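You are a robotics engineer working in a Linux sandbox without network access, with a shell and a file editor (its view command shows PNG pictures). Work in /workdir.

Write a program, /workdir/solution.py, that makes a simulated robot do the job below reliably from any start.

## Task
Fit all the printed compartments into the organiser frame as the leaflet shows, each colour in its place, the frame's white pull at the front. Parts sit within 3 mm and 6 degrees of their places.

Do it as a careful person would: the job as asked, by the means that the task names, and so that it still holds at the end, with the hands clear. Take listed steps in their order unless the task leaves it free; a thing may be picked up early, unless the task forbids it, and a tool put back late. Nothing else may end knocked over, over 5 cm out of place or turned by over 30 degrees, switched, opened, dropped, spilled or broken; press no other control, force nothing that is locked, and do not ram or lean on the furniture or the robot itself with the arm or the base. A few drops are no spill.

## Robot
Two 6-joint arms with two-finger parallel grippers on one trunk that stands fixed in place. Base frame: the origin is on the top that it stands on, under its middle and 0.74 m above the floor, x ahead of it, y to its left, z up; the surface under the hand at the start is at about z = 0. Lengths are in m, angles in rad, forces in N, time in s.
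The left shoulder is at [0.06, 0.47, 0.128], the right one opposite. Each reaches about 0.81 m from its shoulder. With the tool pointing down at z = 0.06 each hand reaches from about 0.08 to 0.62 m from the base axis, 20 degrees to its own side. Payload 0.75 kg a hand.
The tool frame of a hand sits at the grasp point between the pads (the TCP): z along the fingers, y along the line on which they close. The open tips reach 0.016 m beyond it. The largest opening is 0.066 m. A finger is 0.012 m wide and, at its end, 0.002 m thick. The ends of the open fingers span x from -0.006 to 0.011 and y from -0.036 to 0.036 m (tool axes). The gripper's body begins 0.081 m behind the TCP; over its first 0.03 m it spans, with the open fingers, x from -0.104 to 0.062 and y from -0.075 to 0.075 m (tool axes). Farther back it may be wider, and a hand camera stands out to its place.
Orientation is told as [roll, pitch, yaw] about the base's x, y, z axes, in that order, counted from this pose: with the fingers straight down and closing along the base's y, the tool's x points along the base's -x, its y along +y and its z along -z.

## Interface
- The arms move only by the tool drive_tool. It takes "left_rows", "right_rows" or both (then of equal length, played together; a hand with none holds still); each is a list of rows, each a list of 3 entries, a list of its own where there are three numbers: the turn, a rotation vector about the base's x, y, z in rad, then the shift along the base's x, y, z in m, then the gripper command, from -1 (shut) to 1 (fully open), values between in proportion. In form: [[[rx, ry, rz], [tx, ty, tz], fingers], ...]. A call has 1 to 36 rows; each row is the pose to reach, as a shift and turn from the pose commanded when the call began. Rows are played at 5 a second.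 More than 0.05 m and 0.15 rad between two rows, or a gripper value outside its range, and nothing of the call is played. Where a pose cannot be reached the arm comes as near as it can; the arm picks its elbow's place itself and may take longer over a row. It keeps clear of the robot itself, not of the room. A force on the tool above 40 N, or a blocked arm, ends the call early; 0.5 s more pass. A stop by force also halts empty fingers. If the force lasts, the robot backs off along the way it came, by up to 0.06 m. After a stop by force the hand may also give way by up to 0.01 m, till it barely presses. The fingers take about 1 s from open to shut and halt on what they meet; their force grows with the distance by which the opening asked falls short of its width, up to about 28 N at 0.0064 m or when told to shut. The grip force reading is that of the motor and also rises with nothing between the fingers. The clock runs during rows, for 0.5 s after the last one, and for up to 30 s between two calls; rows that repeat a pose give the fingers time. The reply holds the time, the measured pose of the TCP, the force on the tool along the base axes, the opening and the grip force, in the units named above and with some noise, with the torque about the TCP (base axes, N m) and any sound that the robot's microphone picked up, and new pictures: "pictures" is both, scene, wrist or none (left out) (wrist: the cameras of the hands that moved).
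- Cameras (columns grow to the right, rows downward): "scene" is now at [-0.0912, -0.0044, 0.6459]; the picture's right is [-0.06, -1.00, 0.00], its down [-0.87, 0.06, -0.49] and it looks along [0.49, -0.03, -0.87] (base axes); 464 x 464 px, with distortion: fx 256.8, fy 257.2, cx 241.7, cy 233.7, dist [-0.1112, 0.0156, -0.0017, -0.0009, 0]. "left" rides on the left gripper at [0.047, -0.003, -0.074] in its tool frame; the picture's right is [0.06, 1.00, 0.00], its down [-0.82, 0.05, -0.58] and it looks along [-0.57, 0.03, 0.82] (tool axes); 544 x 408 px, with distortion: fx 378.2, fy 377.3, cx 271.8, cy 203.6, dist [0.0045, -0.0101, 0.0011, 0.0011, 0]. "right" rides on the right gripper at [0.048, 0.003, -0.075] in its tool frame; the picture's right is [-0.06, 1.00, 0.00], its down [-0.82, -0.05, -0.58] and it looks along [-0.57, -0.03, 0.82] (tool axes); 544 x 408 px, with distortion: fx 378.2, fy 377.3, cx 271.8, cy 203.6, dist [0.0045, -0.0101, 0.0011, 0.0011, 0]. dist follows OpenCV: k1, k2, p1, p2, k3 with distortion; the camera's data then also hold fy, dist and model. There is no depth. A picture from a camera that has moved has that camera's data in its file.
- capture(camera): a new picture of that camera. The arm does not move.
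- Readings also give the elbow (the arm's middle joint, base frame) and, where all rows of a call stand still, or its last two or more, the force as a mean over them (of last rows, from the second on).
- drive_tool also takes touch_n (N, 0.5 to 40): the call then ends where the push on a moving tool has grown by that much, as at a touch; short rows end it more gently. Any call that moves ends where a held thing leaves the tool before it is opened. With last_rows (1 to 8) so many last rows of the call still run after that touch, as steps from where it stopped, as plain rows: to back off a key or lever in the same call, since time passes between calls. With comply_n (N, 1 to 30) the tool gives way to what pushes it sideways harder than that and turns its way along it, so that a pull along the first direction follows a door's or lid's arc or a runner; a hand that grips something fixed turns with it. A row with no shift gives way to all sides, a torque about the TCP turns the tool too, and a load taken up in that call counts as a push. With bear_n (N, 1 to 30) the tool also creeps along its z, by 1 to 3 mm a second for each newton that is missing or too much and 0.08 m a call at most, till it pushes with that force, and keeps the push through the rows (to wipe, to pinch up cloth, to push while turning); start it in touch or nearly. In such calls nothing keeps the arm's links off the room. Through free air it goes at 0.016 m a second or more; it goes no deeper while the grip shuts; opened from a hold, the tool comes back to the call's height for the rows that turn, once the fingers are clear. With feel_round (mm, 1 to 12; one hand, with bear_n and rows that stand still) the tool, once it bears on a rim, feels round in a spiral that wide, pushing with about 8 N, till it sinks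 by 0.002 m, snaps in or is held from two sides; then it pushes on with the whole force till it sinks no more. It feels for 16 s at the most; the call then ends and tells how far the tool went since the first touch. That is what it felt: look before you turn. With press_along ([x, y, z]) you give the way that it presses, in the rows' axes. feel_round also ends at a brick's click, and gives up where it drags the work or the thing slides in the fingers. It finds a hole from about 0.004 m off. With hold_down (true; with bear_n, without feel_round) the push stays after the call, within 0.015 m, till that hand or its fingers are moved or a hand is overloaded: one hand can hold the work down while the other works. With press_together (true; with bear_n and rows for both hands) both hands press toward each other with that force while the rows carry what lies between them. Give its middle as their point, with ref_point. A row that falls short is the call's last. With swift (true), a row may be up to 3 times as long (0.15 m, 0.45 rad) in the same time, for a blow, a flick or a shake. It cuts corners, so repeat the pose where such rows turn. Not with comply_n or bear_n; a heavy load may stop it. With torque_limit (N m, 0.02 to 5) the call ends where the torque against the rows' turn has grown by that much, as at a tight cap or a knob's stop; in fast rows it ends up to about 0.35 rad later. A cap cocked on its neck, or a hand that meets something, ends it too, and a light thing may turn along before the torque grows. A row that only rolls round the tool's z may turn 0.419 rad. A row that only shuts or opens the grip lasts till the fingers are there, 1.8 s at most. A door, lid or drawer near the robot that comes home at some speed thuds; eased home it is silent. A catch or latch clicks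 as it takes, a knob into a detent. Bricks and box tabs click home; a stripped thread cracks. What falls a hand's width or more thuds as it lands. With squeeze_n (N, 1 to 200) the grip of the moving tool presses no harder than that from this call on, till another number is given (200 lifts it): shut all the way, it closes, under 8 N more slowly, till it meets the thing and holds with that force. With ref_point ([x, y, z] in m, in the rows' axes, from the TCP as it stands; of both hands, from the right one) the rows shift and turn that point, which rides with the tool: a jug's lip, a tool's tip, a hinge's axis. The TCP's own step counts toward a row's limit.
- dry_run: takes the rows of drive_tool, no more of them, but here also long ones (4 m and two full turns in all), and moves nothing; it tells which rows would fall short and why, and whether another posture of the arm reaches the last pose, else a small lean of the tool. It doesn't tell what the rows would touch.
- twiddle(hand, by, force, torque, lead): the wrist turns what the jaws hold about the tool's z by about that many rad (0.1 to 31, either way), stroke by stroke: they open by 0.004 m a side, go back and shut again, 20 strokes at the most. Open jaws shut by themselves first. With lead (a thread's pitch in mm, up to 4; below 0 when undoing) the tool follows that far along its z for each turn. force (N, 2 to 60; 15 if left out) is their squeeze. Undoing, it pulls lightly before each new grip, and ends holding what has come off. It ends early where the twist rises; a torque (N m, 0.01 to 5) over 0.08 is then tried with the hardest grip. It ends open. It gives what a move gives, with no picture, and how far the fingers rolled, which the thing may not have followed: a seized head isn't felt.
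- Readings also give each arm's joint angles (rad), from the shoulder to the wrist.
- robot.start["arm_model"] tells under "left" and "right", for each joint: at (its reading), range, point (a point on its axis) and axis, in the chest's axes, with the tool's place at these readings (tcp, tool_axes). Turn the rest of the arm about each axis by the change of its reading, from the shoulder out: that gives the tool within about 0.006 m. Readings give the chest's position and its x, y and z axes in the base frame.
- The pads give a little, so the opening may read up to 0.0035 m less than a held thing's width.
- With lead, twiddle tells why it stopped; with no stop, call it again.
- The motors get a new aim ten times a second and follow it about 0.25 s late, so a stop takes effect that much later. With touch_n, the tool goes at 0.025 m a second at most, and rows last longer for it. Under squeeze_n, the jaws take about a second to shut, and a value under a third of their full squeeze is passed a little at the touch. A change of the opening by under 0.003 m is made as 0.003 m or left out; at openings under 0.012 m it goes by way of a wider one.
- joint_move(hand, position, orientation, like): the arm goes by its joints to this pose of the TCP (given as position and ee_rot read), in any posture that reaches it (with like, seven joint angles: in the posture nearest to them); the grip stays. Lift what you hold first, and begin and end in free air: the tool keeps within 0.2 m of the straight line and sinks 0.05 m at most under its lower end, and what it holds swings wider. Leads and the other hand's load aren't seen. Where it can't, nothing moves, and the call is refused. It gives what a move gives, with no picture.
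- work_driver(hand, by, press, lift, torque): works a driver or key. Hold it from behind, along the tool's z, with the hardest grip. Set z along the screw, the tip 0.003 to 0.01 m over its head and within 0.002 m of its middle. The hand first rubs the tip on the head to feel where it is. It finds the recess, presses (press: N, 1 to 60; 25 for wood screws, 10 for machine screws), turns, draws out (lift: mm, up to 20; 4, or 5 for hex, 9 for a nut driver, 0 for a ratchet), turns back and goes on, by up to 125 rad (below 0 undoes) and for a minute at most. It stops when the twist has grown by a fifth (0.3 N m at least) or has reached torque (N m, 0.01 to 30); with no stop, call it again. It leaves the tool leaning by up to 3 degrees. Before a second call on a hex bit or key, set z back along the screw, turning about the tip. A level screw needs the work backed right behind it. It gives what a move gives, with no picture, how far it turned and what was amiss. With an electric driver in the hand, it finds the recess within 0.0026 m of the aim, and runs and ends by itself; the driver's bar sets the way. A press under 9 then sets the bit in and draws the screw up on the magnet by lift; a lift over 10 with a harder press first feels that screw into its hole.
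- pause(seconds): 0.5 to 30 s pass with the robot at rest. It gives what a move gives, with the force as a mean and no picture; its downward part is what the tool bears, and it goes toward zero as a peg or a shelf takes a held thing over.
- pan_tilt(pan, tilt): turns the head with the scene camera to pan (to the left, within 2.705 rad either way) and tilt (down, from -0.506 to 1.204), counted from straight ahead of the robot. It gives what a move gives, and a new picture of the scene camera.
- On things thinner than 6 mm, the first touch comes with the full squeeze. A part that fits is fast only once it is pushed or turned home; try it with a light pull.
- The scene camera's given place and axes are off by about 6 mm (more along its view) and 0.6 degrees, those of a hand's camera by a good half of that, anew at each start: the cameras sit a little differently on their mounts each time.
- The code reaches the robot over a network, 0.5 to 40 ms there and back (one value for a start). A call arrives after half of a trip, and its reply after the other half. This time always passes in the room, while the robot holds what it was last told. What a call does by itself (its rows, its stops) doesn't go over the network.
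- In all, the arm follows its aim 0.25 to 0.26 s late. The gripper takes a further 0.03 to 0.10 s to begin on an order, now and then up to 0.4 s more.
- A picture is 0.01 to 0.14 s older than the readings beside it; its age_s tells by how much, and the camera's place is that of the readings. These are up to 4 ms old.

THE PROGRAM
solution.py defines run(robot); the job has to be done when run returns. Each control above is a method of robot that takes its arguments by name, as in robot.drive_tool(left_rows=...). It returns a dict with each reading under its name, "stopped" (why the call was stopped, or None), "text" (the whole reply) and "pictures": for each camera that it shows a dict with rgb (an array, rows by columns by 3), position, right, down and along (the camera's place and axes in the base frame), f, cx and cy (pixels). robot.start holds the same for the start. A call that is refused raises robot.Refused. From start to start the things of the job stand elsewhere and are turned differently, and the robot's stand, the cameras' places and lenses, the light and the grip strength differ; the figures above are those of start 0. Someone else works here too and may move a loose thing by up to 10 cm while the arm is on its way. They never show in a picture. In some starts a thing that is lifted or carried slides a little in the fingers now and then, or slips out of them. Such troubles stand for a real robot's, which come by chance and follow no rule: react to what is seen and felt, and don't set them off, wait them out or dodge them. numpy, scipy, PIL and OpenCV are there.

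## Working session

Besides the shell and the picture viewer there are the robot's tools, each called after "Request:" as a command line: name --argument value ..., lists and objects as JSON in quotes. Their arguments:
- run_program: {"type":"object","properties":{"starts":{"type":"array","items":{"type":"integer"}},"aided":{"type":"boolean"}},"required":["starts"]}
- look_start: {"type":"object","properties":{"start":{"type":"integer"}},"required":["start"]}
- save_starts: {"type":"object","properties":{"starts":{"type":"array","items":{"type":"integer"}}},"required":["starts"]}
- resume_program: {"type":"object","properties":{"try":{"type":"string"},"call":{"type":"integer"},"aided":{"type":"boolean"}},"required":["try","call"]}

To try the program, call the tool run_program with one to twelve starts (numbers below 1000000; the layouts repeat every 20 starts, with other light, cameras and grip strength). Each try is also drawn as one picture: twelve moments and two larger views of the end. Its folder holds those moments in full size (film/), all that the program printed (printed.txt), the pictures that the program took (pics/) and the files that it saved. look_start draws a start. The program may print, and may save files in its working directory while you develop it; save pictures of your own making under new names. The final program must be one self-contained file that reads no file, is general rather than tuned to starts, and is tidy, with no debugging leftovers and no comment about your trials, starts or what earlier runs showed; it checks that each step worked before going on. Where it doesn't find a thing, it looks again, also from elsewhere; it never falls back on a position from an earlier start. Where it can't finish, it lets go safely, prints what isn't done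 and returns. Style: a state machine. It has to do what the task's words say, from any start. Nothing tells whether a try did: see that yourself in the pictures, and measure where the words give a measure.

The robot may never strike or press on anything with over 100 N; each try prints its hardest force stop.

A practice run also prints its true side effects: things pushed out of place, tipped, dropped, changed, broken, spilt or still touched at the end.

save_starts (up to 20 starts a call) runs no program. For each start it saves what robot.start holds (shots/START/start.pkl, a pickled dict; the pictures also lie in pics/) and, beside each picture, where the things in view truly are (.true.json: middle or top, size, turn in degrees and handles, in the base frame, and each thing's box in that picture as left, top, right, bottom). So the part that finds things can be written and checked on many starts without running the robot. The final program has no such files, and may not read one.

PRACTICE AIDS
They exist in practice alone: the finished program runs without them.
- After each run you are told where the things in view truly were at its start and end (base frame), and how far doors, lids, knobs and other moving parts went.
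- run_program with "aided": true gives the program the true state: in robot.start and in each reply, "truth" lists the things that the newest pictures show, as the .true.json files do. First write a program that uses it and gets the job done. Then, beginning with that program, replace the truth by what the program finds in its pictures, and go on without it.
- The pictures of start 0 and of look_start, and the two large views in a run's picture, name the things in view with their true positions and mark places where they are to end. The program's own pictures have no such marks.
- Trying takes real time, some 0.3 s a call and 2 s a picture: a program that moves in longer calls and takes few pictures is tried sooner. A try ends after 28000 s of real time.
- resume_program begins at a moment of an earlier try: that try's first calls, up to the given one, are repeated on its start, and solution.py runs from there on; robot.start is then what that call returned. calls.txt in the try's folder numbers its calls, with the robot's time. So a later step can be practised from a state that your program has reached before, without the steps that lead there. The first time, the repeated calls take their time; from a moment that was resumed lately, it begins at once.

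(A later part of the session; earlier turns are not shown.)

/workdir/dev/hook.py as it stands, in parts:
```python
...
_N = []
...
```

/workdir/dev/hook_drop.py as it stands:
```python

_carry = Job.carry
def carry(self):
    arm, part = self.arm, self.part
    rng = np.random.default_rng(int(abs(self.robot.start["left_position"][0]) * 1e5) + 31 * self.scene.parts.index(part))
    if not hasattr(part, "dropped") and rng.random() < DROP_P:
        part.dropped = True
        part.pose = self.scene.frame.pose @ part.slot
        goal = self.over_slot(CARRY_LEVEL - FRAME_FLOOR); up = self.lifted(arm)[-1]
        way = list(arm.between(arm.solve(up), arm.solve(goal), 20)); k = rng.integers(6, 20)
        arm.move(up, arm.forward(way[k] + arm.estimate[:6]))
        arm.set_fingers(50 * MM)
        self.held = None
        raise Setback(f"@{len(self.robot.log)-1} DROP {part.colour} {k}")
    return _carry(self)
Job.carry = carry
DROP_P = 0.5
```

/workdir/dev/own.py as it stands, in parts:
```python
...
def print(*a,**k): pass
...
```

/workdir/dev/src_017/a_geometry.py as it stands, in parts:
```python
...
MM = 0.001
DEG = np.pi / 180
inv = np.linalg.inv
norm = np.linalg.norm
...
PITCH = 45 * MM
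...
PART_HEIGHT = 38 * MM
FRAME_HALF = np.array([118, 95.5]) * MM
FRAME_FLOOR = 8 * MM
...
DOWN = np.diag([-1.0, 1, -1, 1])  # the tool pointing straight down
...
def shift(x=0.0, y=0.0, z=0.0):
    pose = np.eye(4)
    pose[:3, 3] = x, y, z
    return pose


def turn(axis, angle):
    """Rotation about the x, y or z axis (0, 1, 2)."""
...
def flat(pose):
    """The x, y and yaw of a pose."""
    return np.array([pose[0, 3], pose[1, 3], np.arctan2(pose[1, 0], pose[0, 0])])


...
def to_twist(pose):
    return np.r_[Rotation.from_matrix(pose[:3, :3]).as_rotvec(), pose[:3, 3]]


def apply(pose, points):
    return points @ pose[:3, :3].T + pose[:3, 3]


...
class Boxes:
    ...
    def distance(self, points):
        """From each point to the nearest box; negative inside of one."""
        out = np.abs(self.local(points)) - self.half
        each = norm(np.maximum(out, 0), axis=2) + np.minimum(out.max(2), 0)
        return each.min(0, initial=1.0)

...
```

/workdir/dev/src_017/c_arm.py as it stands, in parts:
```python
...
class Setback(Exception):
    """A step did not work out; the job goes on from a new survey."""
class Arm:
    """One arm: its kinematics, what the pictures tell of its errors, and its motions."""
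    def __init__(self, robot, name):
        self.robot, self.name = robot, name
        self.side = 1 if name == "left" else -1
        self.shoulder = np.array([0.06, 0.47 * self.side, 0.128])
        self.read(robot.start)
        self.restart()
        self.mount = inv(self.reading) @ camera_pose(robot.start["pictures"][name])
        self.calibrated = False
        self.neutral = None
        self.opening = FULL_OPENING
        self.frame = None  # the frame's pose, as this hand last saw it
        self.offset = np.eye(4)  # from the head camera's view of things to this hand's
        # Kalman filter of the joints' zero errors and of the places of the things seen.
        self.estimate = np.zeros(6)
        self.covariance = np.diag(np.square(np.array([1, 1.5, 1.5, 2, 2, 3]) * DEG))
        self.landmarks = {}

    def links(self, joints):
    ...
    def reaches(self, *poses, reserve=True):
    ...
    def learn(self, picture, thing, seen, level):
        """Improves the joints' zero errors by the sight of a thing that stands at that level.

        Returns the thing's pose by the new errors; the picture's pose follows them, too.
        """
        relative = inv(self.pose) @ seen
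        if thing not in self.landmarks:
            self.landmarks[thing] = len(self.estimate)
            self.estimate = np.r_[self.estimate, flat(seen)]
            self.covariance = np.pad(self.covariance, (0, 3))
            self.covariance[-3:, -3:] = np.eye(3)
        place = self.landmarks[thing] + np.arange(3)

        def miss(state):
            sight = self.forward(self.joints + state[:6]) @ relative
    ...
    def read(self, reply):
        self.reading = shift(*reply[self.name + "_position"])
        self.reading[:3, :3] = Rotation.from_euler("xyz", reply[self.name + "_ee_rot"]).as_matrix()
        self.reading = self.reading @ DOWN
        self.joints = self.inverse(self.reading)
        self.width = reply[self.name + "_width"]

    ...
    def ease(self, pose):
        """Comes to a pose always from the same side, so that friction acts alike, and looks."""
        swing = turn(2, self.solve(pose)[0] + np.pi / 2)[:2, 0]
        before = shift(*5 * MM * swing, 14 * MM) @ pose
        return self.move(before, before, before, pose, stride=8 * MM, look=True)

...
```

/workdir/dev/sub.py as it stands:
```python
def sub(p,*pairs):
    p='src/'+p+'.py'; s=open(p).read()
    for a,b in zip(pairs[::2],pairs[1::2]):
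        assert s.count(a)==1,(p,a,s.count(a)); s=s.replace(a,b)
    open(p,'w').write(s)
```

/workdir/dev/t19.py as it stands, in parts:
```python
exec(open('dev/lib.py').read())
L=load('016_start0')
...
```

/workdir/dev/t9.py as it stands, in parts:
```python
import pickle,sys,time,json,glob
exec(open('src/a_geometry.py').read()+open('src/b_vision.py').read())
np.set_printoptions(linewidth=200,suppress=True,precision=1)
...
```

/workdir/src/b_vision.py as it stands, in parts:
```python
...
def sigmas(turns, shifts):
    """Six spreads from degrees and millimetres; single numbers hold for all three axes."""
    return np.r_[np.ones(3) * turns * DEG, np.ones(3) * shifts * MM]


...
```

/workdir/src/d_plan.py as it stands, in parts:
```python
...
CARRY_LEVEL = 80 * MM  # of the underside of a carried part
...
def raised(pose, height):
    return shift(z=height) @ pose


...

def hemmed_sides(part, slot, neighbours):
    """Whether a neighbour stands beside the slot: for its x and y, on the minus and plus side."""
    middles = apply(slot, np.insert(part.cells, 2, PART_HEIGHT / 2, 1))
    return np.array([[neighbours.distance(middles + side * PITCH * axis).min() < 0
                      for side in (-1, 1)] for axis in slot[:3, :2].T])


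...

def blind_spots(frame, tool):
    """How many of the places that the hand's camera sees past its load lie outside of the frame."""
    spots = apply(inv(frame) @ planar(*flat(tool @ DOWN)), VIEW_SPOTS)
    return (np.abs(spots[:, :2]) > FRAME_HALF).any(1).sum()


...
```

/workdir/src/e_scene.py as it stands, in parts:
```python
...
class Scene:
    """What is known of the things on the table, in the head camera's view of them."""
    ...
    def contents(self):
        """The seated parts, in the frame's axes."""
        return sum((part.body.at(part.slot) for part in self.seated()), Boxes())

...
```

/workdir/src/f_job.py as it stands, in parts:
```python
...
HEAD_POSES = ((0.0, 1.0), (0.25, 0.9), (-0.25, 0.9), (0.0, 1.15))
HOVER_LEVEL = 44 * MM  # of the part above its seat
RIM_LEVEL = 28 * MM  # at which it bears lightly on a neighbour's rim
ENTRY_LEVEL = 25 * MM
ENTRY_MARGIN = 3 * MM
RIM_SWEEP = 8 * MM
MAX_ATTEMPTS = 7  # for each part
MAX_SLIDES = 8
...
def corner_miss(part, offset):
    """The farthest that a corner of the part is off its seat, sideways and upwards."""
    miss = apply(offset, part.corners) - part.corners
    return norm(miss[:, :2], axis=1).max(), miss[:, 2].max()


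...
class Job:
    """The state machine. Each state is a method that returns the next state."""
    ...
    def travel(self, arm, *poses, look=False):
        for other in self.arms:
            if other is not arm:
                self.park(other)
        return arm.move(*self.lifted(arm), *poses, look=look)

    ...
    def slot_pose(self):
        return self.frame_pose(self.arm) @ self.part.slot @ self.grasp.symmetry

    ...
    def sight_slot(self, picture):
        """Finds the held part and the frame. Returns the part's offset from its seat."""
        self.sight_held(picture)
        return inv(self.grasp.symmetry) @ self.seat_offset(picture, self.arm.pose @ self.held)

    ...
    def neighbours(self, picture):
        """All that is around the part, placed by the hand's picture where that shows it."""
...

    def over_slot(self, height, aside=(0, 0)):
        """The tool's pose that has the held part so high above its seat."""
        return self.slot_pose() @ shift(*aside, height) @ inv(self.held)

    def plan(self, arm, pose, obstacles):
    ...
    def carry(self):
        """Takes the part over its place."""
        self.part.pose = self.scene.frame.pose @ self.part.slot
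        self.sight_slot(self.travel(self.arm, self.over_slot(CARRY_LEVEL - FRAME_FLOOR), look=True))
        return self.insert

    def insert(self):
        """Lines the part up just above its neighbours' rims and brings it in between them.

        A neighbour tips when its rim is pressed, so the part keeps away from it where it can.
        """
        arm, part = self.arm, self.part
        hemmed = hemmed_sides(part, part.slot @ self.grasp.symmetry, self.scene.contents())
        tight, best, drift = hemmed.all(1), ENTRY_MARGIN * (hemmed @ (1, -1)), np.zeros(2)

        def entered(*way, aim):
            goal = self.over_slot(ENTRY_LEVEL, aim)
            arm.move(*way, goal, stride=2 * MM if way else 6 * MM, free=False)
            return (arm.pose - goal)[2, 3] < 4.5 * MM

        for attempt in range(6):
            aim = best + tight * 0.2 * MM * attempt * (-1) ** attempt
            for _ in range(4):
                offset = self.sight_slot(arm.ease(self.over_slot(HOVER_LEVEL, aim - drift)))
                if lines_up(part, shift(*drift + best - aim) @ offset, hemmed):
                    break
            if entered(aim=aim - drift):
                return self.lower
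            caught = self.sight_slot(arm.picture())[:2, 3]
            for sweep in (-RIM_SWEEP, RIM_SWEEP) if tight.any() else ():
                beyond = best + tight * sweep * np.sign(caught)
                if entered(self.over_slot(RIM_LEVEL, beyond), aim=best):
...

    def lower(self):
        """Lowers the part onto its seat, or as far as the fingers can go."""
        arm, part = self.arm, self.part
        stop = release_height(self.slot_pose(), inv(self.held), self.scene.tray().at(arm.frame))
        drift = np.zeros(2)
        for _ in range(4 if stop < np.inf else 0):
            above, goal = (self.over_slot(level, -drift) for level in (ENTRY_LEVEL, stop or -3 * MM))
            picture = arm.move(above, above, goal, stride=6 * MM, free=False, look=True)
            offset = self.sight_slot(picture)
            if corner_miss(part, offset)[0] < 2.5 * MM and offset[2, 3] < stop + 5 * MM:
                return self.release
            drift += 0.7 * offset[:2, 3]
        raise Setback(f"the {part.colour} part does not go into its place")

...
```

View /workdir/dev/a.png

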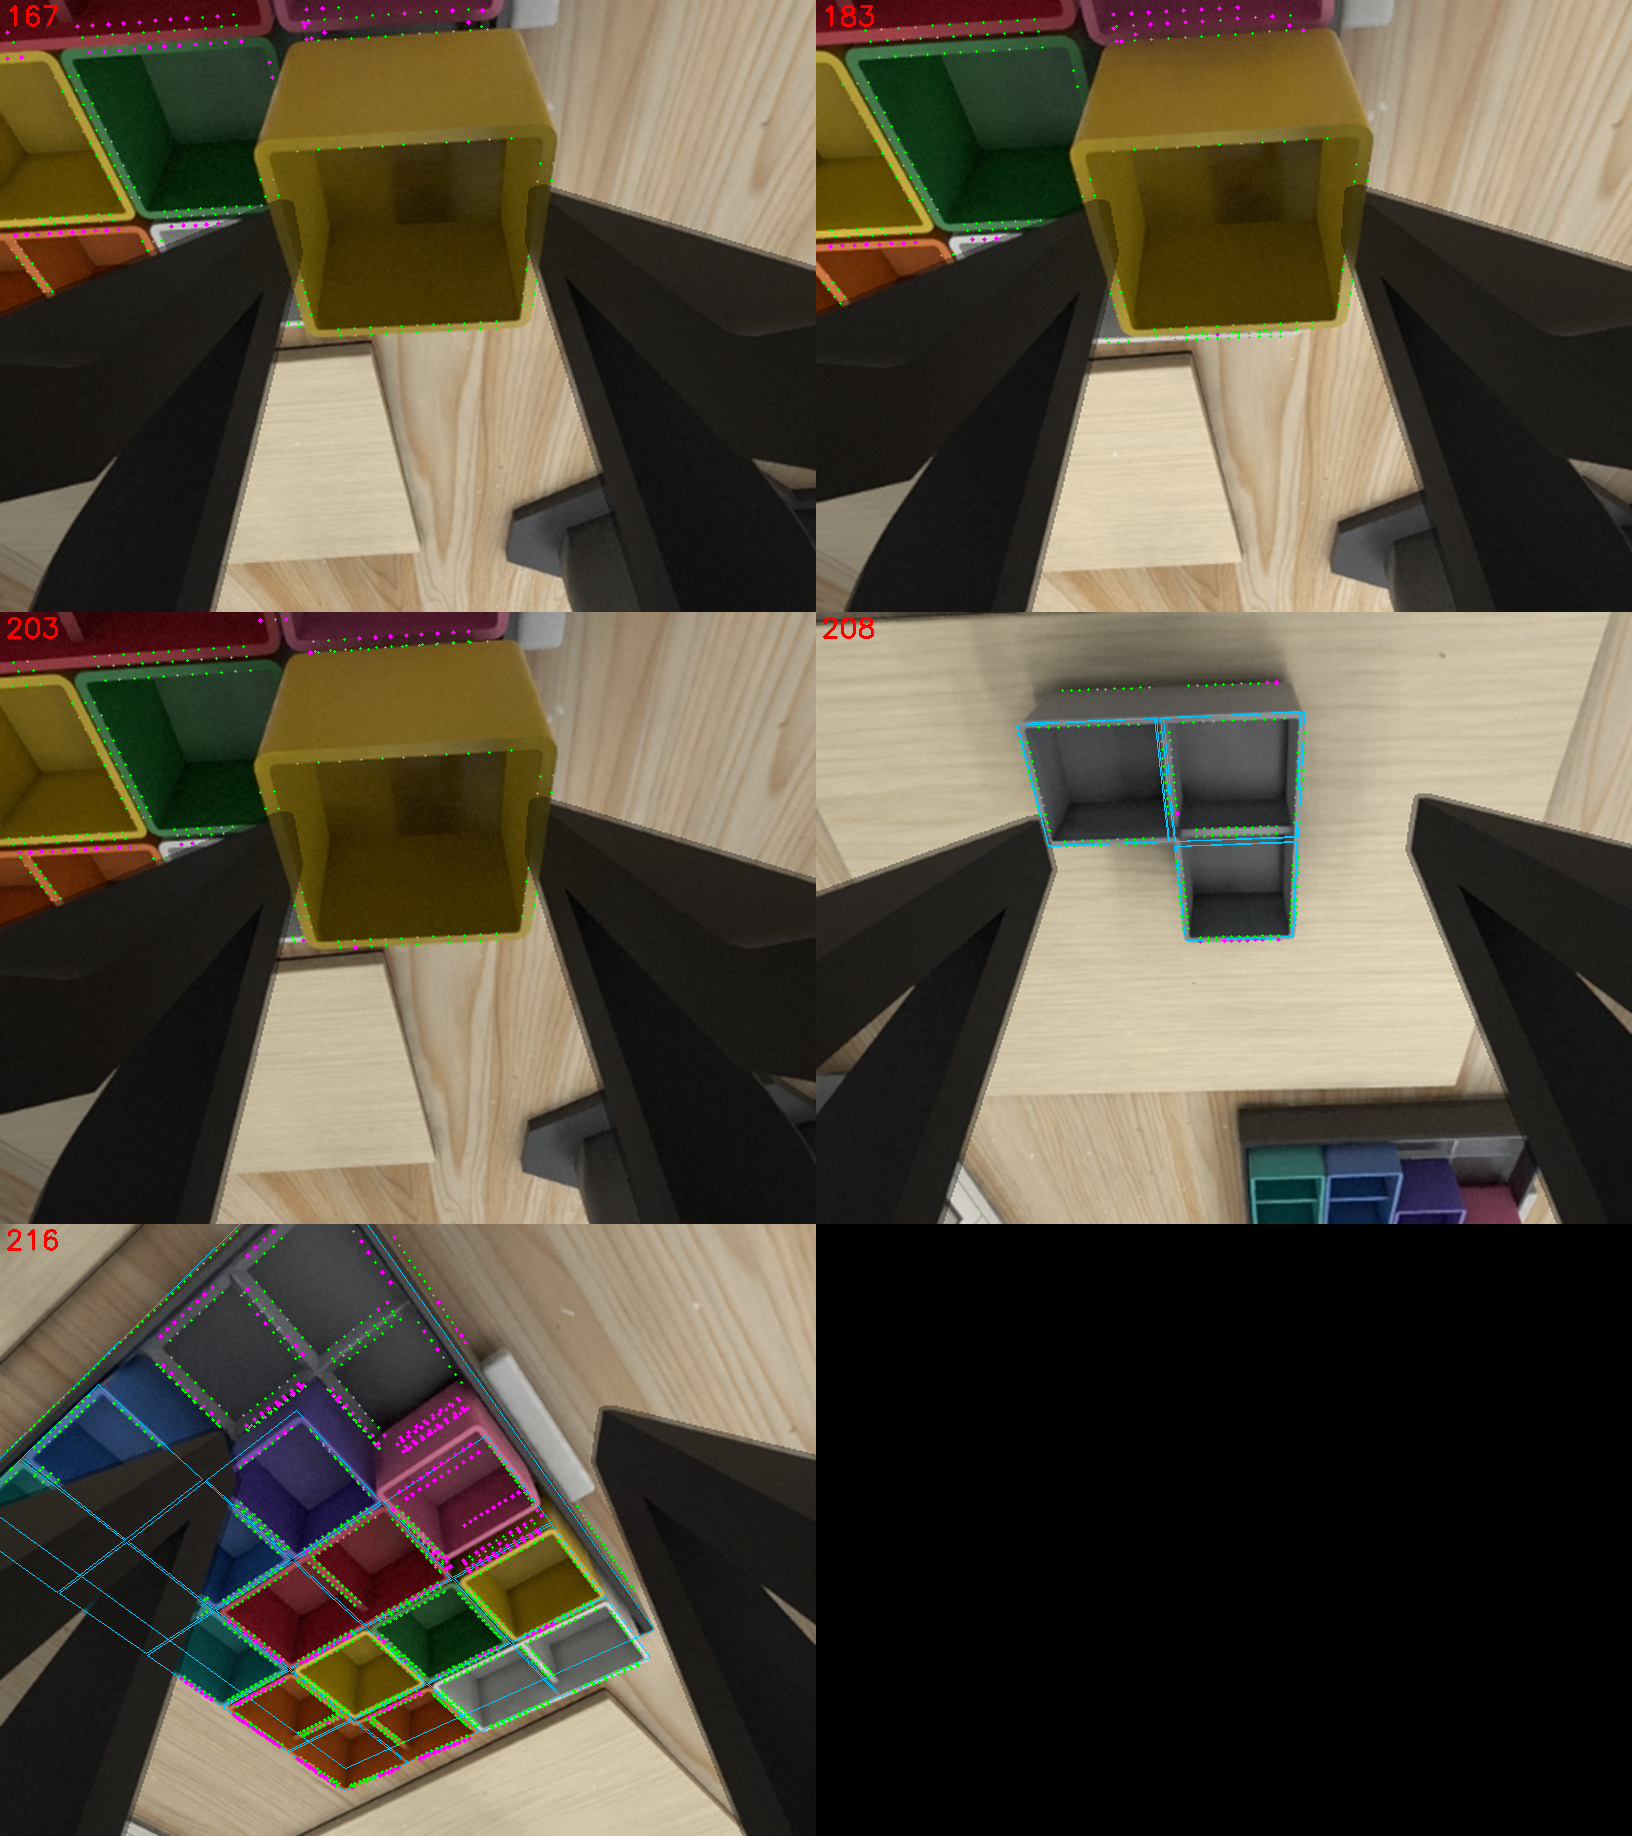

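```bash
cd /workdir && cp -r src dev/src_020 && python - <<'EOF'
exec(open('dev/sub.py').read())
s=open('src/d_plan.py').read()
a=s.index('def hemmed_sides'); b=s.index('def blind_spots')
s=s[:a]+'''def entry_ways(part, slot, neighbours):
    """Ways from just above the neighbours' rims to between them, as the part's offsets from its seat.

    A neighbour tips when its rim is pressed, so the part keeps away from it. Between two of them
    it goes in tilted, one lower edge first, and straightens up along the wall on that side.
    """
    middles = apply(slot, np.insert(part.cells, 2, PART_HEIGHT / 2, 1))
    sides = [turn(2, k * np.pi / 2) for k in range(4)]
    taken = [neighbours.distance(middles + PITCH * (slot @ side)[:3, 0]).min() < 0 for side in sides]
    away = shift(*-ENTRY_MARGIN * sum(side[:3, 0] * hemmed for side, hemmed in zip(sides, taken)))
    tight = [side for k, side in enumerate(sides) if taken[k] and taken[k - 2]]
    ways = []
    for side in sorted(tight, key=lambda side: -(slot @ side)[:3, 0] @ slot[:3, 3]):
        hinge = side @ shift((part.corners @ side[:3, 0]).max(), 0, FOOT_HEIGHT)
        ways.append([away @ hinge @ shift(across, 0, level) @ turn(1, angle) @ inv(hinge)
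                     for angle, across, level in TILTED_ENTRY])
    return ways + [[raised(away, HOVER_LEVEL), raised(away, ENTRY_LEVEL)]]


'''+s[b:]
open('src/d_plan.py','w').write(s)
sub('d_plan','''LEANS =''','''HOVER_LEVEL = 44 * MM  # of a part above its seat
ENTRY_LEVEL = 25 * MM
ENTRY_MARGIN = 3 * MM
# The tilt, the shift towards the wall and the level, by which a part enters a tight place.
TILTED_ENTRY = [(14 * DEG, -2 * MM, HOVER_LEVEL), (14 * DEG, -2 * MM, 29.5 * MM),
                *np.linspace((14 * DEG, 2 * MM, 27 * MM), (0, 2 * MM, ENTRY_LEVEL), 12)]
LEANS =''')
sub('a_geometry','FRAME_HALF =','FOOT_HEIGHT = 4 * MM\nFRAME_HALF =')
s=open('src/f_job.py').read()
a=s.index('    def insert(self)'); b=s.index('    def lower(self)')
s=s[:a]+'''    def insert(self):
        """Lines the part up just above its neighbours' rims and brings it in between them."""
        arm, part = self.arm, self.part
        *tilted, straight = entry_ways(part, part.slot @ self.grasp.symmetry, self.scene.contents())
        ways = [way for way in tilted if arm.reaches(*map(self.over_slot, way))] or [straight]
        for attempt in range(6):
            hover, *way = ways[attempt % len(ways)]
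            for _ in range(4):
                offset = self.sight_slot(arm.ease(self.over_slot(hover)))
                if corner_miss(part, inv(hover) @ offset)[0] < 1.8 * MM / np.sqrt(1 + attempt):
                    break
            arm.move(*map(self.over_slot, way), stride=3 * MM, free=False)
            if (arm.pose - self.over_slot(way[-1]))[2, 3] < 5 * MM:
                return self.lower
            arm.move(self.over_slot(straight[0]), stride=10 * MM, free=False)
        raise Setback(f"the {part.colour} part catches on a rim")

'''+s[b:]
open('src/f_job.py','w').write(s)
sub('f_job','''HOVER_LEVEL = 44 * MM  # of the part above its seat
RIM_LEVEL = 28 * MM  # at which it bears lightly on a neighbour's rim
ENTRY_LEVEL = 25 * MM
ENTRY_MARGIN = 3 * MM
RIM_SWEEP = 8 * MM
''','',
'''    def over_slot(self, height, aside=(0, 0)):
        """The tool's pose that has the held part so high above its seat."""
        return self.slot_pose() @ shift(*aside, height) @ inv(self.held)
''','''    def over_slot(self, offset):
        """The tool's pose that has the held part at that offset from its seat."""
        return self.slot_pose() @ offset @ inv(self.held)
''',
'''        self.sight_slot(self.travel(self.arm, self.over_slot(CARRY_LEVEL - FRAME_FLOOR), look=True))
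''','''        goal = self.over_slot(shift(z=CARRY_LEVEL - FRAME_FLOOR))
        self.sight_slot(self.travel(self.arm, goal, look=True))
''',
'''            above, goal = (self.over_slot(level, -drift) for level in (ENTRY_LEVEL, stop or -3 * MM))
''','''            above, goal = (self.over_slot(shift(*-drift, level))
                           for level in (ENTRY_LEVEL, stop or -3 * MM))
''')
sub('c_arm','''        # Kalman filter of the joints' zero errors and of the places of the things seen.
        self.estimate = np.zeros(6)
        self.covariance = np.diag(np.square(np.array([1, 1.5, 1.5, 2, 2, 3]) * DEG))
        self.landmarks = {}
''','''        # Kalman filter of the joints' zero errors and of the places of the things seen. The first
        # joint's error turns all things alike, so it neither shows nor matters.
        self.estimate = np.zeros(6)
        self.covariance = np.diag(np.square(np.array([0, 1.5, 1.5, 2, 2, 3]) * DEG))
        self.landmarks = {}
        self.last_view = np.zeros(3)
''','''        relative = inv(self.pose) @ seen
''','''        if norm(self.reading[:3, 3] - self.last_view) < 20 * MM:
            return seen
        self.last_view = self.reading[:3, 3]
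        relative = inv(self.pose) @ seen
''')
exec(open('dev/lib.py').read())
sc=Scene()
for p in sc.parts:
    W=entry_ways(p,p.slot,sc.contents()); print(p.colour,[to_twist(w[0])/sigmas(1,1) for w in W]); p.seated=True
EOF
sed -i 's/self.over_slot(CARRY_LEVEL - FRAME_FLOOR)/self.over_slot(shift(z=CARRY_LEVEL - FRAME_FLOOR))/' dev/hook_drop.py
cat > dev/hook_rep.py <<'EOF'

import sys
_ins = Job.insert
_mv = Arm.move
_T = []
def move(a, *p, **k):
    r = _mv(a, *p, **k)
    f = sys._getframe(1).f_code.co_name
    if f == "insert" and k.get("stride") == 3 * MM:
        kind = "d" if len(p) == 1 else ("L" if (p[0] - p[-1])[1, 3] > 0 else "R")
        _T.append(kind + ("+" if (a.pose - p[-1])[2, 3] < 5 * MM else "-"))
    if f == "ease": _T.append(".")
    return r
Arm.move = move
def insert(self):
    if self.part.colour != "yellow": return _ins(self)
    out = []
    for k in range(REPS):
        _T.clear(); k0 = len(self.robot.log)
        r = _ins(self)
        _N.pop()
        if k < REPS - 1:
            self.arm.move(self.over_slot(shift(z=ENTRY_LEVEL)), self.over_slot(shift(z=50 * MM)), stride=8 * MM, free=False)
            self.sight_slot(self.arm.move(self.over_slot(shift(0.004 * (k % 5 - 2), 0.004 * (k % 2), 72 * MM)), look=True))
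        t = "".join(_T)
        out.append(t[-2] + str(len(t) - 2) if "-" not in t else f"{t}@{k0}")
    print(self.arm.name[0], "%.0f" % (flat(self.arm.pose @ DOWN)[2] / DEG), *out)
    return r
Job.insert = insert
REPS = 10
EOF
dev/build.sh dev/hook_rep.py
```

```text
teal [array([ 0.,  0.,  0.,  0.,  0., 44.])]
orange [array([ 0.,  0.,  0., -3.,  0., 44.])]
blue [array([ 0.,  0.,  0., -0., -3., 44.])]
red [array([ 0.,  0.,  0., -3., -3., 44.])]
yellow [array([ -0. , -14. ,   0. ,   2.3,  -3. ,  49.4]), array([ 0. , 14. ,  0. , -2.3, -3. , 49.4]), array([ 0.,  0.,  0.,  0., -3., 44.])]
purple [array([ 0.,  0.,  0.,  3., -3., 44.])]
green [array([ 0.,  0.,  0., -3., -3., 44.])]
white [array([ 0.,  0.,  0., -3., -3., 44.])]
pink [array([ 0.,  0.,  0., -0., -3., 44.])]
yellow [array([ -0. , -14. ,   0. ,   2.3,  -3. ,  49.4]), array([ 0. , 14. ,  0. , -2.3, -3. , 49.4]), array([ 0.,  0.,  0.,  0., -3., 44.])]
grey [array([ 0.,  0.,  0.,  3., -3., 44.])]
```

Request:
run_program --starts '[61,56,52,50]'

```text
start 61: the program ran to its end; ended at 563 s after 232 calls; force stops 0; side effects: none; picture: runs/021_start61/film.png
truly, at the start (base frame, m): organiser frame middle [0.367, 0.076, 0.014], turned -92.0 degrees; corner compartment middle [0.458, 0.425, 0.028], turned 3.0 degrees; long compartment middle [0.494, -0.236, 0.028], turned -93.0 degrees; square compartment middle [0.289, -0.139, 0.028], turned -85.0 degrees; double compartment middle [0.474, 0.284, 0.028], turned -87.0 degrees; double compartment middle [0.392, -0.175, 0.028], turned -3.0 degrees; double compartment middle [0.284, 0.295, 0.028], turned 3.0 degrees; square compartment middle [0.357, 0.281, 0.028], turned 180.0 degrees; square compartment middle [0.275, -0.244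, 0.028], turned 30.0 degrees; corner compartment middle [0.386, -0.292, 0.028], turned -93.0 degrees; square compartment middle [0.278, 0.435, 0.028], turned -83.0 degrees; square compartment middle [0.357, 0.389, 0.028], turned -77.0 degrees; parts board middle [0.389, -0.23, 0.005], turned -93.0 degrees; parts board middle [0.386, 0.36, 0.005], turned -87.0 degrees; leaflet middle [0.673, 0.082, 0.133], turned -90.0 degrees
truly, at the end (base frame, m): organiser frame middle [0.278, 0.042, 0.014], turned -91.0 degrees; corner compartment middle [0.33, 0.109, 0.027], turned -91.0 degrees; long compartment middle [0.351, -0.005, 0.027], turned -91.0 degrees; square compartment middle [0.218, 0.088, 0.027], turned -91.0 degrees; double compartment middle [0.285, 0.042, 0.027], turned -91.0 degrees; double compartment middle [0.306, -0.026, 0.027], turned 89.0 degrees; double compartment middle [0.241, 0.133, 0.027], turned 89.0 degrees; square compartment middle [0.263, 0.087, 0.027], turned 180.0 degrees; square compartment middle [0.262, -0.002, 0.027], turned 89.0 degrees; corner compartment middle [0.238, -0.025, 0.027], turned -91.0 degrees; square compartment middle [0.308, 0.087, 0.027], turned 179.0 degrees; square compartment middle [0.217, 0.043, 0.027], turned -91.0 degrees; parts board middle [0.386, 0.36, 0.005], turned -87.0 degrees; parts board middle [0.389, -0.23, 0.005], turned -93.0 degrees
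l -93 L1 L2 L2 L2 L1 L1 L2 L2 L1 L1
r 90 R2 R2 R2 R2 R2 R1 R2 R2 R2 R1
ins 3 3 3 3 3 2 2 3 3
All compartments are fitted.
real 984 s

start 56: the program ran to its end; ended at 562 s after 231 calls; force stops 0; side effects: none; picture: runs/021_start56/film.png
truly, at the start (base frame, m): organiser frame middle [0.411, -0.02, 0.014], turned -100.0 degrees; corner compartment middle [0.456, 0.369, 0.028], turned 100.0 degrees; long compartment middle [0.487, -0.31, 0.028], turned -81.0 degrees; square compartment middle [0.288, -0.267, 0.028], turned 82.0 degrees; double compartment middle [0.49, 0.204, 0.028], turned -85.0 degrees; double compartment middle [0.375, -0.273, 0.028], turned 9.0 degrees; double compartment middle [0.299, 0.206, 0.028], turned 5.0 degrees; square compartment middle [0.366, 0.201, 0.028], turned -115.0 degrees; square compartment middle [0.281, -0.349, 0.028], turned -86.0 degrees; corner compartment middle [0.393, -0.414, 0.028], turned -169.0 degrees; square compartment middle [0.285, 0.346, 0.028], turned -81.0 degrees; square compartment middle [0.367, 0.303, 0.028], turned -75.0 degrees; parts board middle [0.384, -0.327, 0.005], turned -81.0 degrees; parts board middle [0.397, 0.276, 0.005], turned -85.0 degrees; leaflet middle [0.675, -0.015, 0.133], turned -90.0 degrees
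truly, at the end (base frame, m): organiser frame middle [0.308, -0.019, 0.014], turned -97.0 degrees; corner compartment middle [0.367, 0.042, 0.027], turned -98.0 degrees; long compartment middle [0.376, -0.074, 0.027], turned -98.0 degrees; square compartment middle [0.253, 0.034, 0.027], turned 83.0 degrees; double compartment middle [0.314, -0.02, 0.027], turned -98.0 degrees; double compartment middle [0.328, -0.091, 0.027], turned 83.0 degrees; double compartment middle [0.281, 0.075, 0.027], turned 82.0 degrees; square compartment middle [0.298, 0.027, 0.027], turned 173.0 degrees; square compartment middle [0.286, -0.061, 0.027], turned -7.0 degrees; corner compartment middle [0.261, -0.082, 0.027], turned -98.0 degrees; square compartment middle [0.342, 0.021, 0.027], turned -98.0 degrees; square compartment middle [0.247, -0.012, 0.027], turned -97.0 degrees; parts board middle [0.384, -0.327, 0.005], turned -81.0 degrees; parts board middle [0.398, 0.276, 0.005], turned -85.0 degrees
l -98 L1 L1 L1 L1 L1 L1 L1 L1 L1 L2
r -7 R2 R2 R2 R2 R2 R2 R2 R1 R2 R2
ins 3 2 3 3 3 2 2 2 3
All compartments are fitted.
real 950 s

start 52: the program ran to its end; ended at 559 s after 231 calls; force stops 0; side effects: none; picture: runs/021_start52/film.png
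truly, at the start (base frame, m): organiser frame middle [0.411, 0.087, 0.014], turned -91.0 degrees; corner compartment middle [0.484, 0.438, 0.028], turned 1.0 degrees; long compartment middle [0.477, -0.2, 0.028], turned -89.0 degrees; square compartment middle [0.266, -0.118, 0.028], turned -81.0 degrees; double compartment middle [0.484, 0.318, 0.028], turned -161.0 degrees; double compartment middle [0.371, -0.147, 0.028], turned 1.0 degrees; double compartment middle [0.307, 0.296, 0.028], turned 18.0 degrees; square compartment middle [0.39, 0.295, 0.028], turned -95.0 degrees; square compartment middle [0.267, -0.208, 0.028], turned -94.0 degrees; corner compartment middle [0.373, -0.264, 0.028], turned -89.0 degrees; square compartment middle [0.289, 0.424, 0.028], turned 95.0 degrees; square compartment middle [0.382, 0.405, 0.028], turned -79.0 degrees; parts board middle [0.372, -0.202, 0.005], turned -89.0 degrees; parts board middle [0.41, 0.375, 0.005], turned -89.0 degrees; leaflet middle [0.67, 0.01, 0.133], turned -88.0 degrees
truly, at the end (base frame, m): organiser frame middle [0.266, 0.058, 0.014], turned -89.0 degrees; corner compartment middle [0.315, 0.127, 0.027], turned -88.0 degrees; long compartment middle [0.34, 0.014, 0.027], turned -89.0 degrees; square compartment middle [0.203, 0.101, 0.027], turned -89.0 degrees; double compartment middle [0.272, 0.058, 0.027], turned 91.0 degrees; double compartment middle [0.297, -0.009, 0.027], turned 91.0 degrees; double compartment middle [0.225, 0.147, 0.027], turned 91.0 degrees; square compartment middle [0.249, 0.103, 0.027], turned -178.0 degrees; square compartment middle [0.251, 0.013, 0.027], turned -89.0 degrees; corner compartment middle [0.228, -0.011, 0.027], turned -89.0 degrees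; square compartment middle [0.294, 0.103, 0.027], turned 1.0 degrees; square compartment middle [0.205, 0.057, 0.027], turned -89.0 degrees; parts board middle [0.41, 0.375, 0.005], turned -89.0 degrees; parts board middle [0.372, -0.202, 0.005], turned -89.0 degrees
l -89 L1 L2 L1 L2 L2 L1 L1 L1 L1 L1
r 90 R2 R2 R1 R1 R2 R2 R2 R1 R2 R1
ins 3 3 2 3 3 3 3 3 2
All compartments are fitted.
real 986 s

start 50: the program ran to its end; ended at 742 s after 293 calls; force stops 0; side effects: none; picture: runs/021_start50/film.png
truly, at the start (base frame, m): organiser frame middle [0.355, -0.081, 0.014], turned -87.0 degrees; corner compartment middle [0.411, 0.286, 0.028], turned 6.0 degrees; long compartment middle [0.443, -0.363, 0.028], turned -88.0 degrees; square compartment middle [0.23, -0.284, 0.028], turned -80.0 degrees; double compartment middle [0.45, 0.128, 0.028], turned -60.0 degrees; double compartment middle [0.336, -0.311, 0.028], turned 2.0 degrees; double compartment middle [0.246, 0.145, 0.028], turned 6.0 degrees; square compartment middle [0.33, 0.134, 0.028], turned -90.0 degrees; square compartment middle [0.233, -0.374, 0.028], turned -93.0 degrees; corner compartment middle [0.34, -0.428, 0.028], turned -88.0 degrees; square compartment middle [0.23, 0.284, 0.028], turned -80.0 degrees; square compartment middle [0.312, 0.243, 0.028], turned -74.0 degrees; parts board middle [0.338, -0.366, 0.005], turned -88.0 degrees; parts board middle [0.343, 0.216, 0.005], turned -84.0 degrees; leaflet middle [0.625, -0.065, 0.133], turned -90.0 degrees
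truly, at the end (base frame, m): organiser frame middle [0.277, -0.068, 0.014], turned -89.0 degrees; corner compartment middle [0.327, 0.001, 0.027], turned -89.0 degrees; long compartment middle [0.352, -0.111, 0.027], turned -89.0 degrees; square compartment middle [0.215, -0.024, 0.027], turned -89.0 degrees; double compartment middle [0.284, -0.068, 0.027], turned -89.0 degrees; double compartment middle [0.307, -0.135, 0.027], turned 91.0 degrees; double compartment middle [0.236, 0.022, 0.027], turned 91.0 degrees; square compartment middle [0.261, -0.023, 0.027], turned -89.0 degrees; square compartment middle [0.262, -0.113, 0.027], turned -89.0 degrees; corner compartment middle [0.239, -0.136, 0.027], turned -89.0 degrees; square compartment middle [0.305, -0.023, 0.027], turned -178.0 degrees; square compartment middle [0.216, -0.07, 0.027], turned -89.0 degrees; parts board middle [0.338, -0.366, 0.005], turned -88.0 degrees; parts board middle [0.343, 0.216, 0.005], turned -84.0 degrees
slide_frame: @9 the frame is not where it was
unseated red 71
appr 73 red seated tilt 2
insert: @108 the frame is not where it was
l -89 L4 L2 L3 L1 L2 L1 L2 L1 L3 L3
r 1 L2 L1 L4 L1 L2 L1 L2 L2 L1 L2
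ins 3 3 2 4 2 3 2 3 2
All compartments are fitted.
real 1224 s
```

```bash
cd /workdir && ls && wc -l src/*.py && cat dev/build.sh && cat dev/hook.py && cat dev/tail.py
```

```text
dev
pics
runs
shots
solution.py
src
start0
  323 src/a_geometry.py
  273 src/b_vision.py
  238 src/c_arm.py
  316 src/d_plan.py
  193 src/e_scene.py
  508 src/f_job.py
 1851 total
#!/bin/bash
cd /workdir && cat src/[a-z]_*.py dev/hook.py "$@" dev/tail.py > solution.py && python -m pyflakes solution.py 2>/dev/null; python -c "import ast;ast.parse(open('solution.py').read())"


# ---- DEV HOOKS
def _state(name):
    f = getattr(Job, name)
    def g(self, *a, **k):
        k0 = len(self.robot.log)
        try:
            r = f(self, *a, **k)
        except Setback as e:
            raise Setback(f"@{len(self.robot.log)-1} {str(e)[:60]}")
        n = len(self.robot.log) - k0
        if name == "release" and not self.part.seated: print("unseated", self.part.colour, k0)
        if name == "approach" and (r == self.choose or self.grasp.symmetry is None or tilt(self.seen) > .1):
            print("appr", k0, self.part.colour, "seated" if r == self.choose else ("rescue%.0f" % (self.grasp.span*1000) if self.grasp.symmetry is None else "direct"), "tilt %.0f" % (tilt(self.seen)/DEG))
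        if name == "insert": _N.append(n)
        if name == "withdraw": print("ins", *_N)
        return r
    g.__name__ = name; setattr(Job, name, g)
_N = []
for _n in "survey choose slide_frame approach grip carry insert lower release set_down inspect withdraw".split(): _state(_n)
_als = Job.all_seated
def all_seated(self, pic):
    before = self.scene.seated(); r = _als(self, pic)
    if not r: print("doubt", len(self.robot.log) - 1, [p.colour for p in before if not p.seated])
    return r
Job.all_seated = all_seated


# ---- DEV LOGGING
import pickle as _pickle, traceback as _tb, time as _time
class _Logged:
    def __init__(self, robot):
        self._r = robot; self.start = robot.start; self.Refused = robot.Refused; self.log = [("start", {}, self._pack(robot.start))]
    def _pack(self, rep):
        rep = dict(rep)
        rep["pictures"] = {k: {**v, "rgb": cv2.imencode(".png", v["rgb"])[1]} for k, v in (rep.get("pictures") or {}).items()}
        return rep
    def __getattr__(self, name):
        def call(**kw):
            rep = getattr(self._r, name)(**kw)
            self.log.append((name, kw, self._pack(rep)))
            return rep
        return call
_run = run
def run(robot):
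    r = _Logged(robot); t = _time.time()
    try:
        _run(r)
    except Exception:
        print(_tb.format_exc())
    finally:
        _pickle.dump(r.log, open("log.pkl", "wb"))
        print("real %.0f s" % (_time.time() - t))
```

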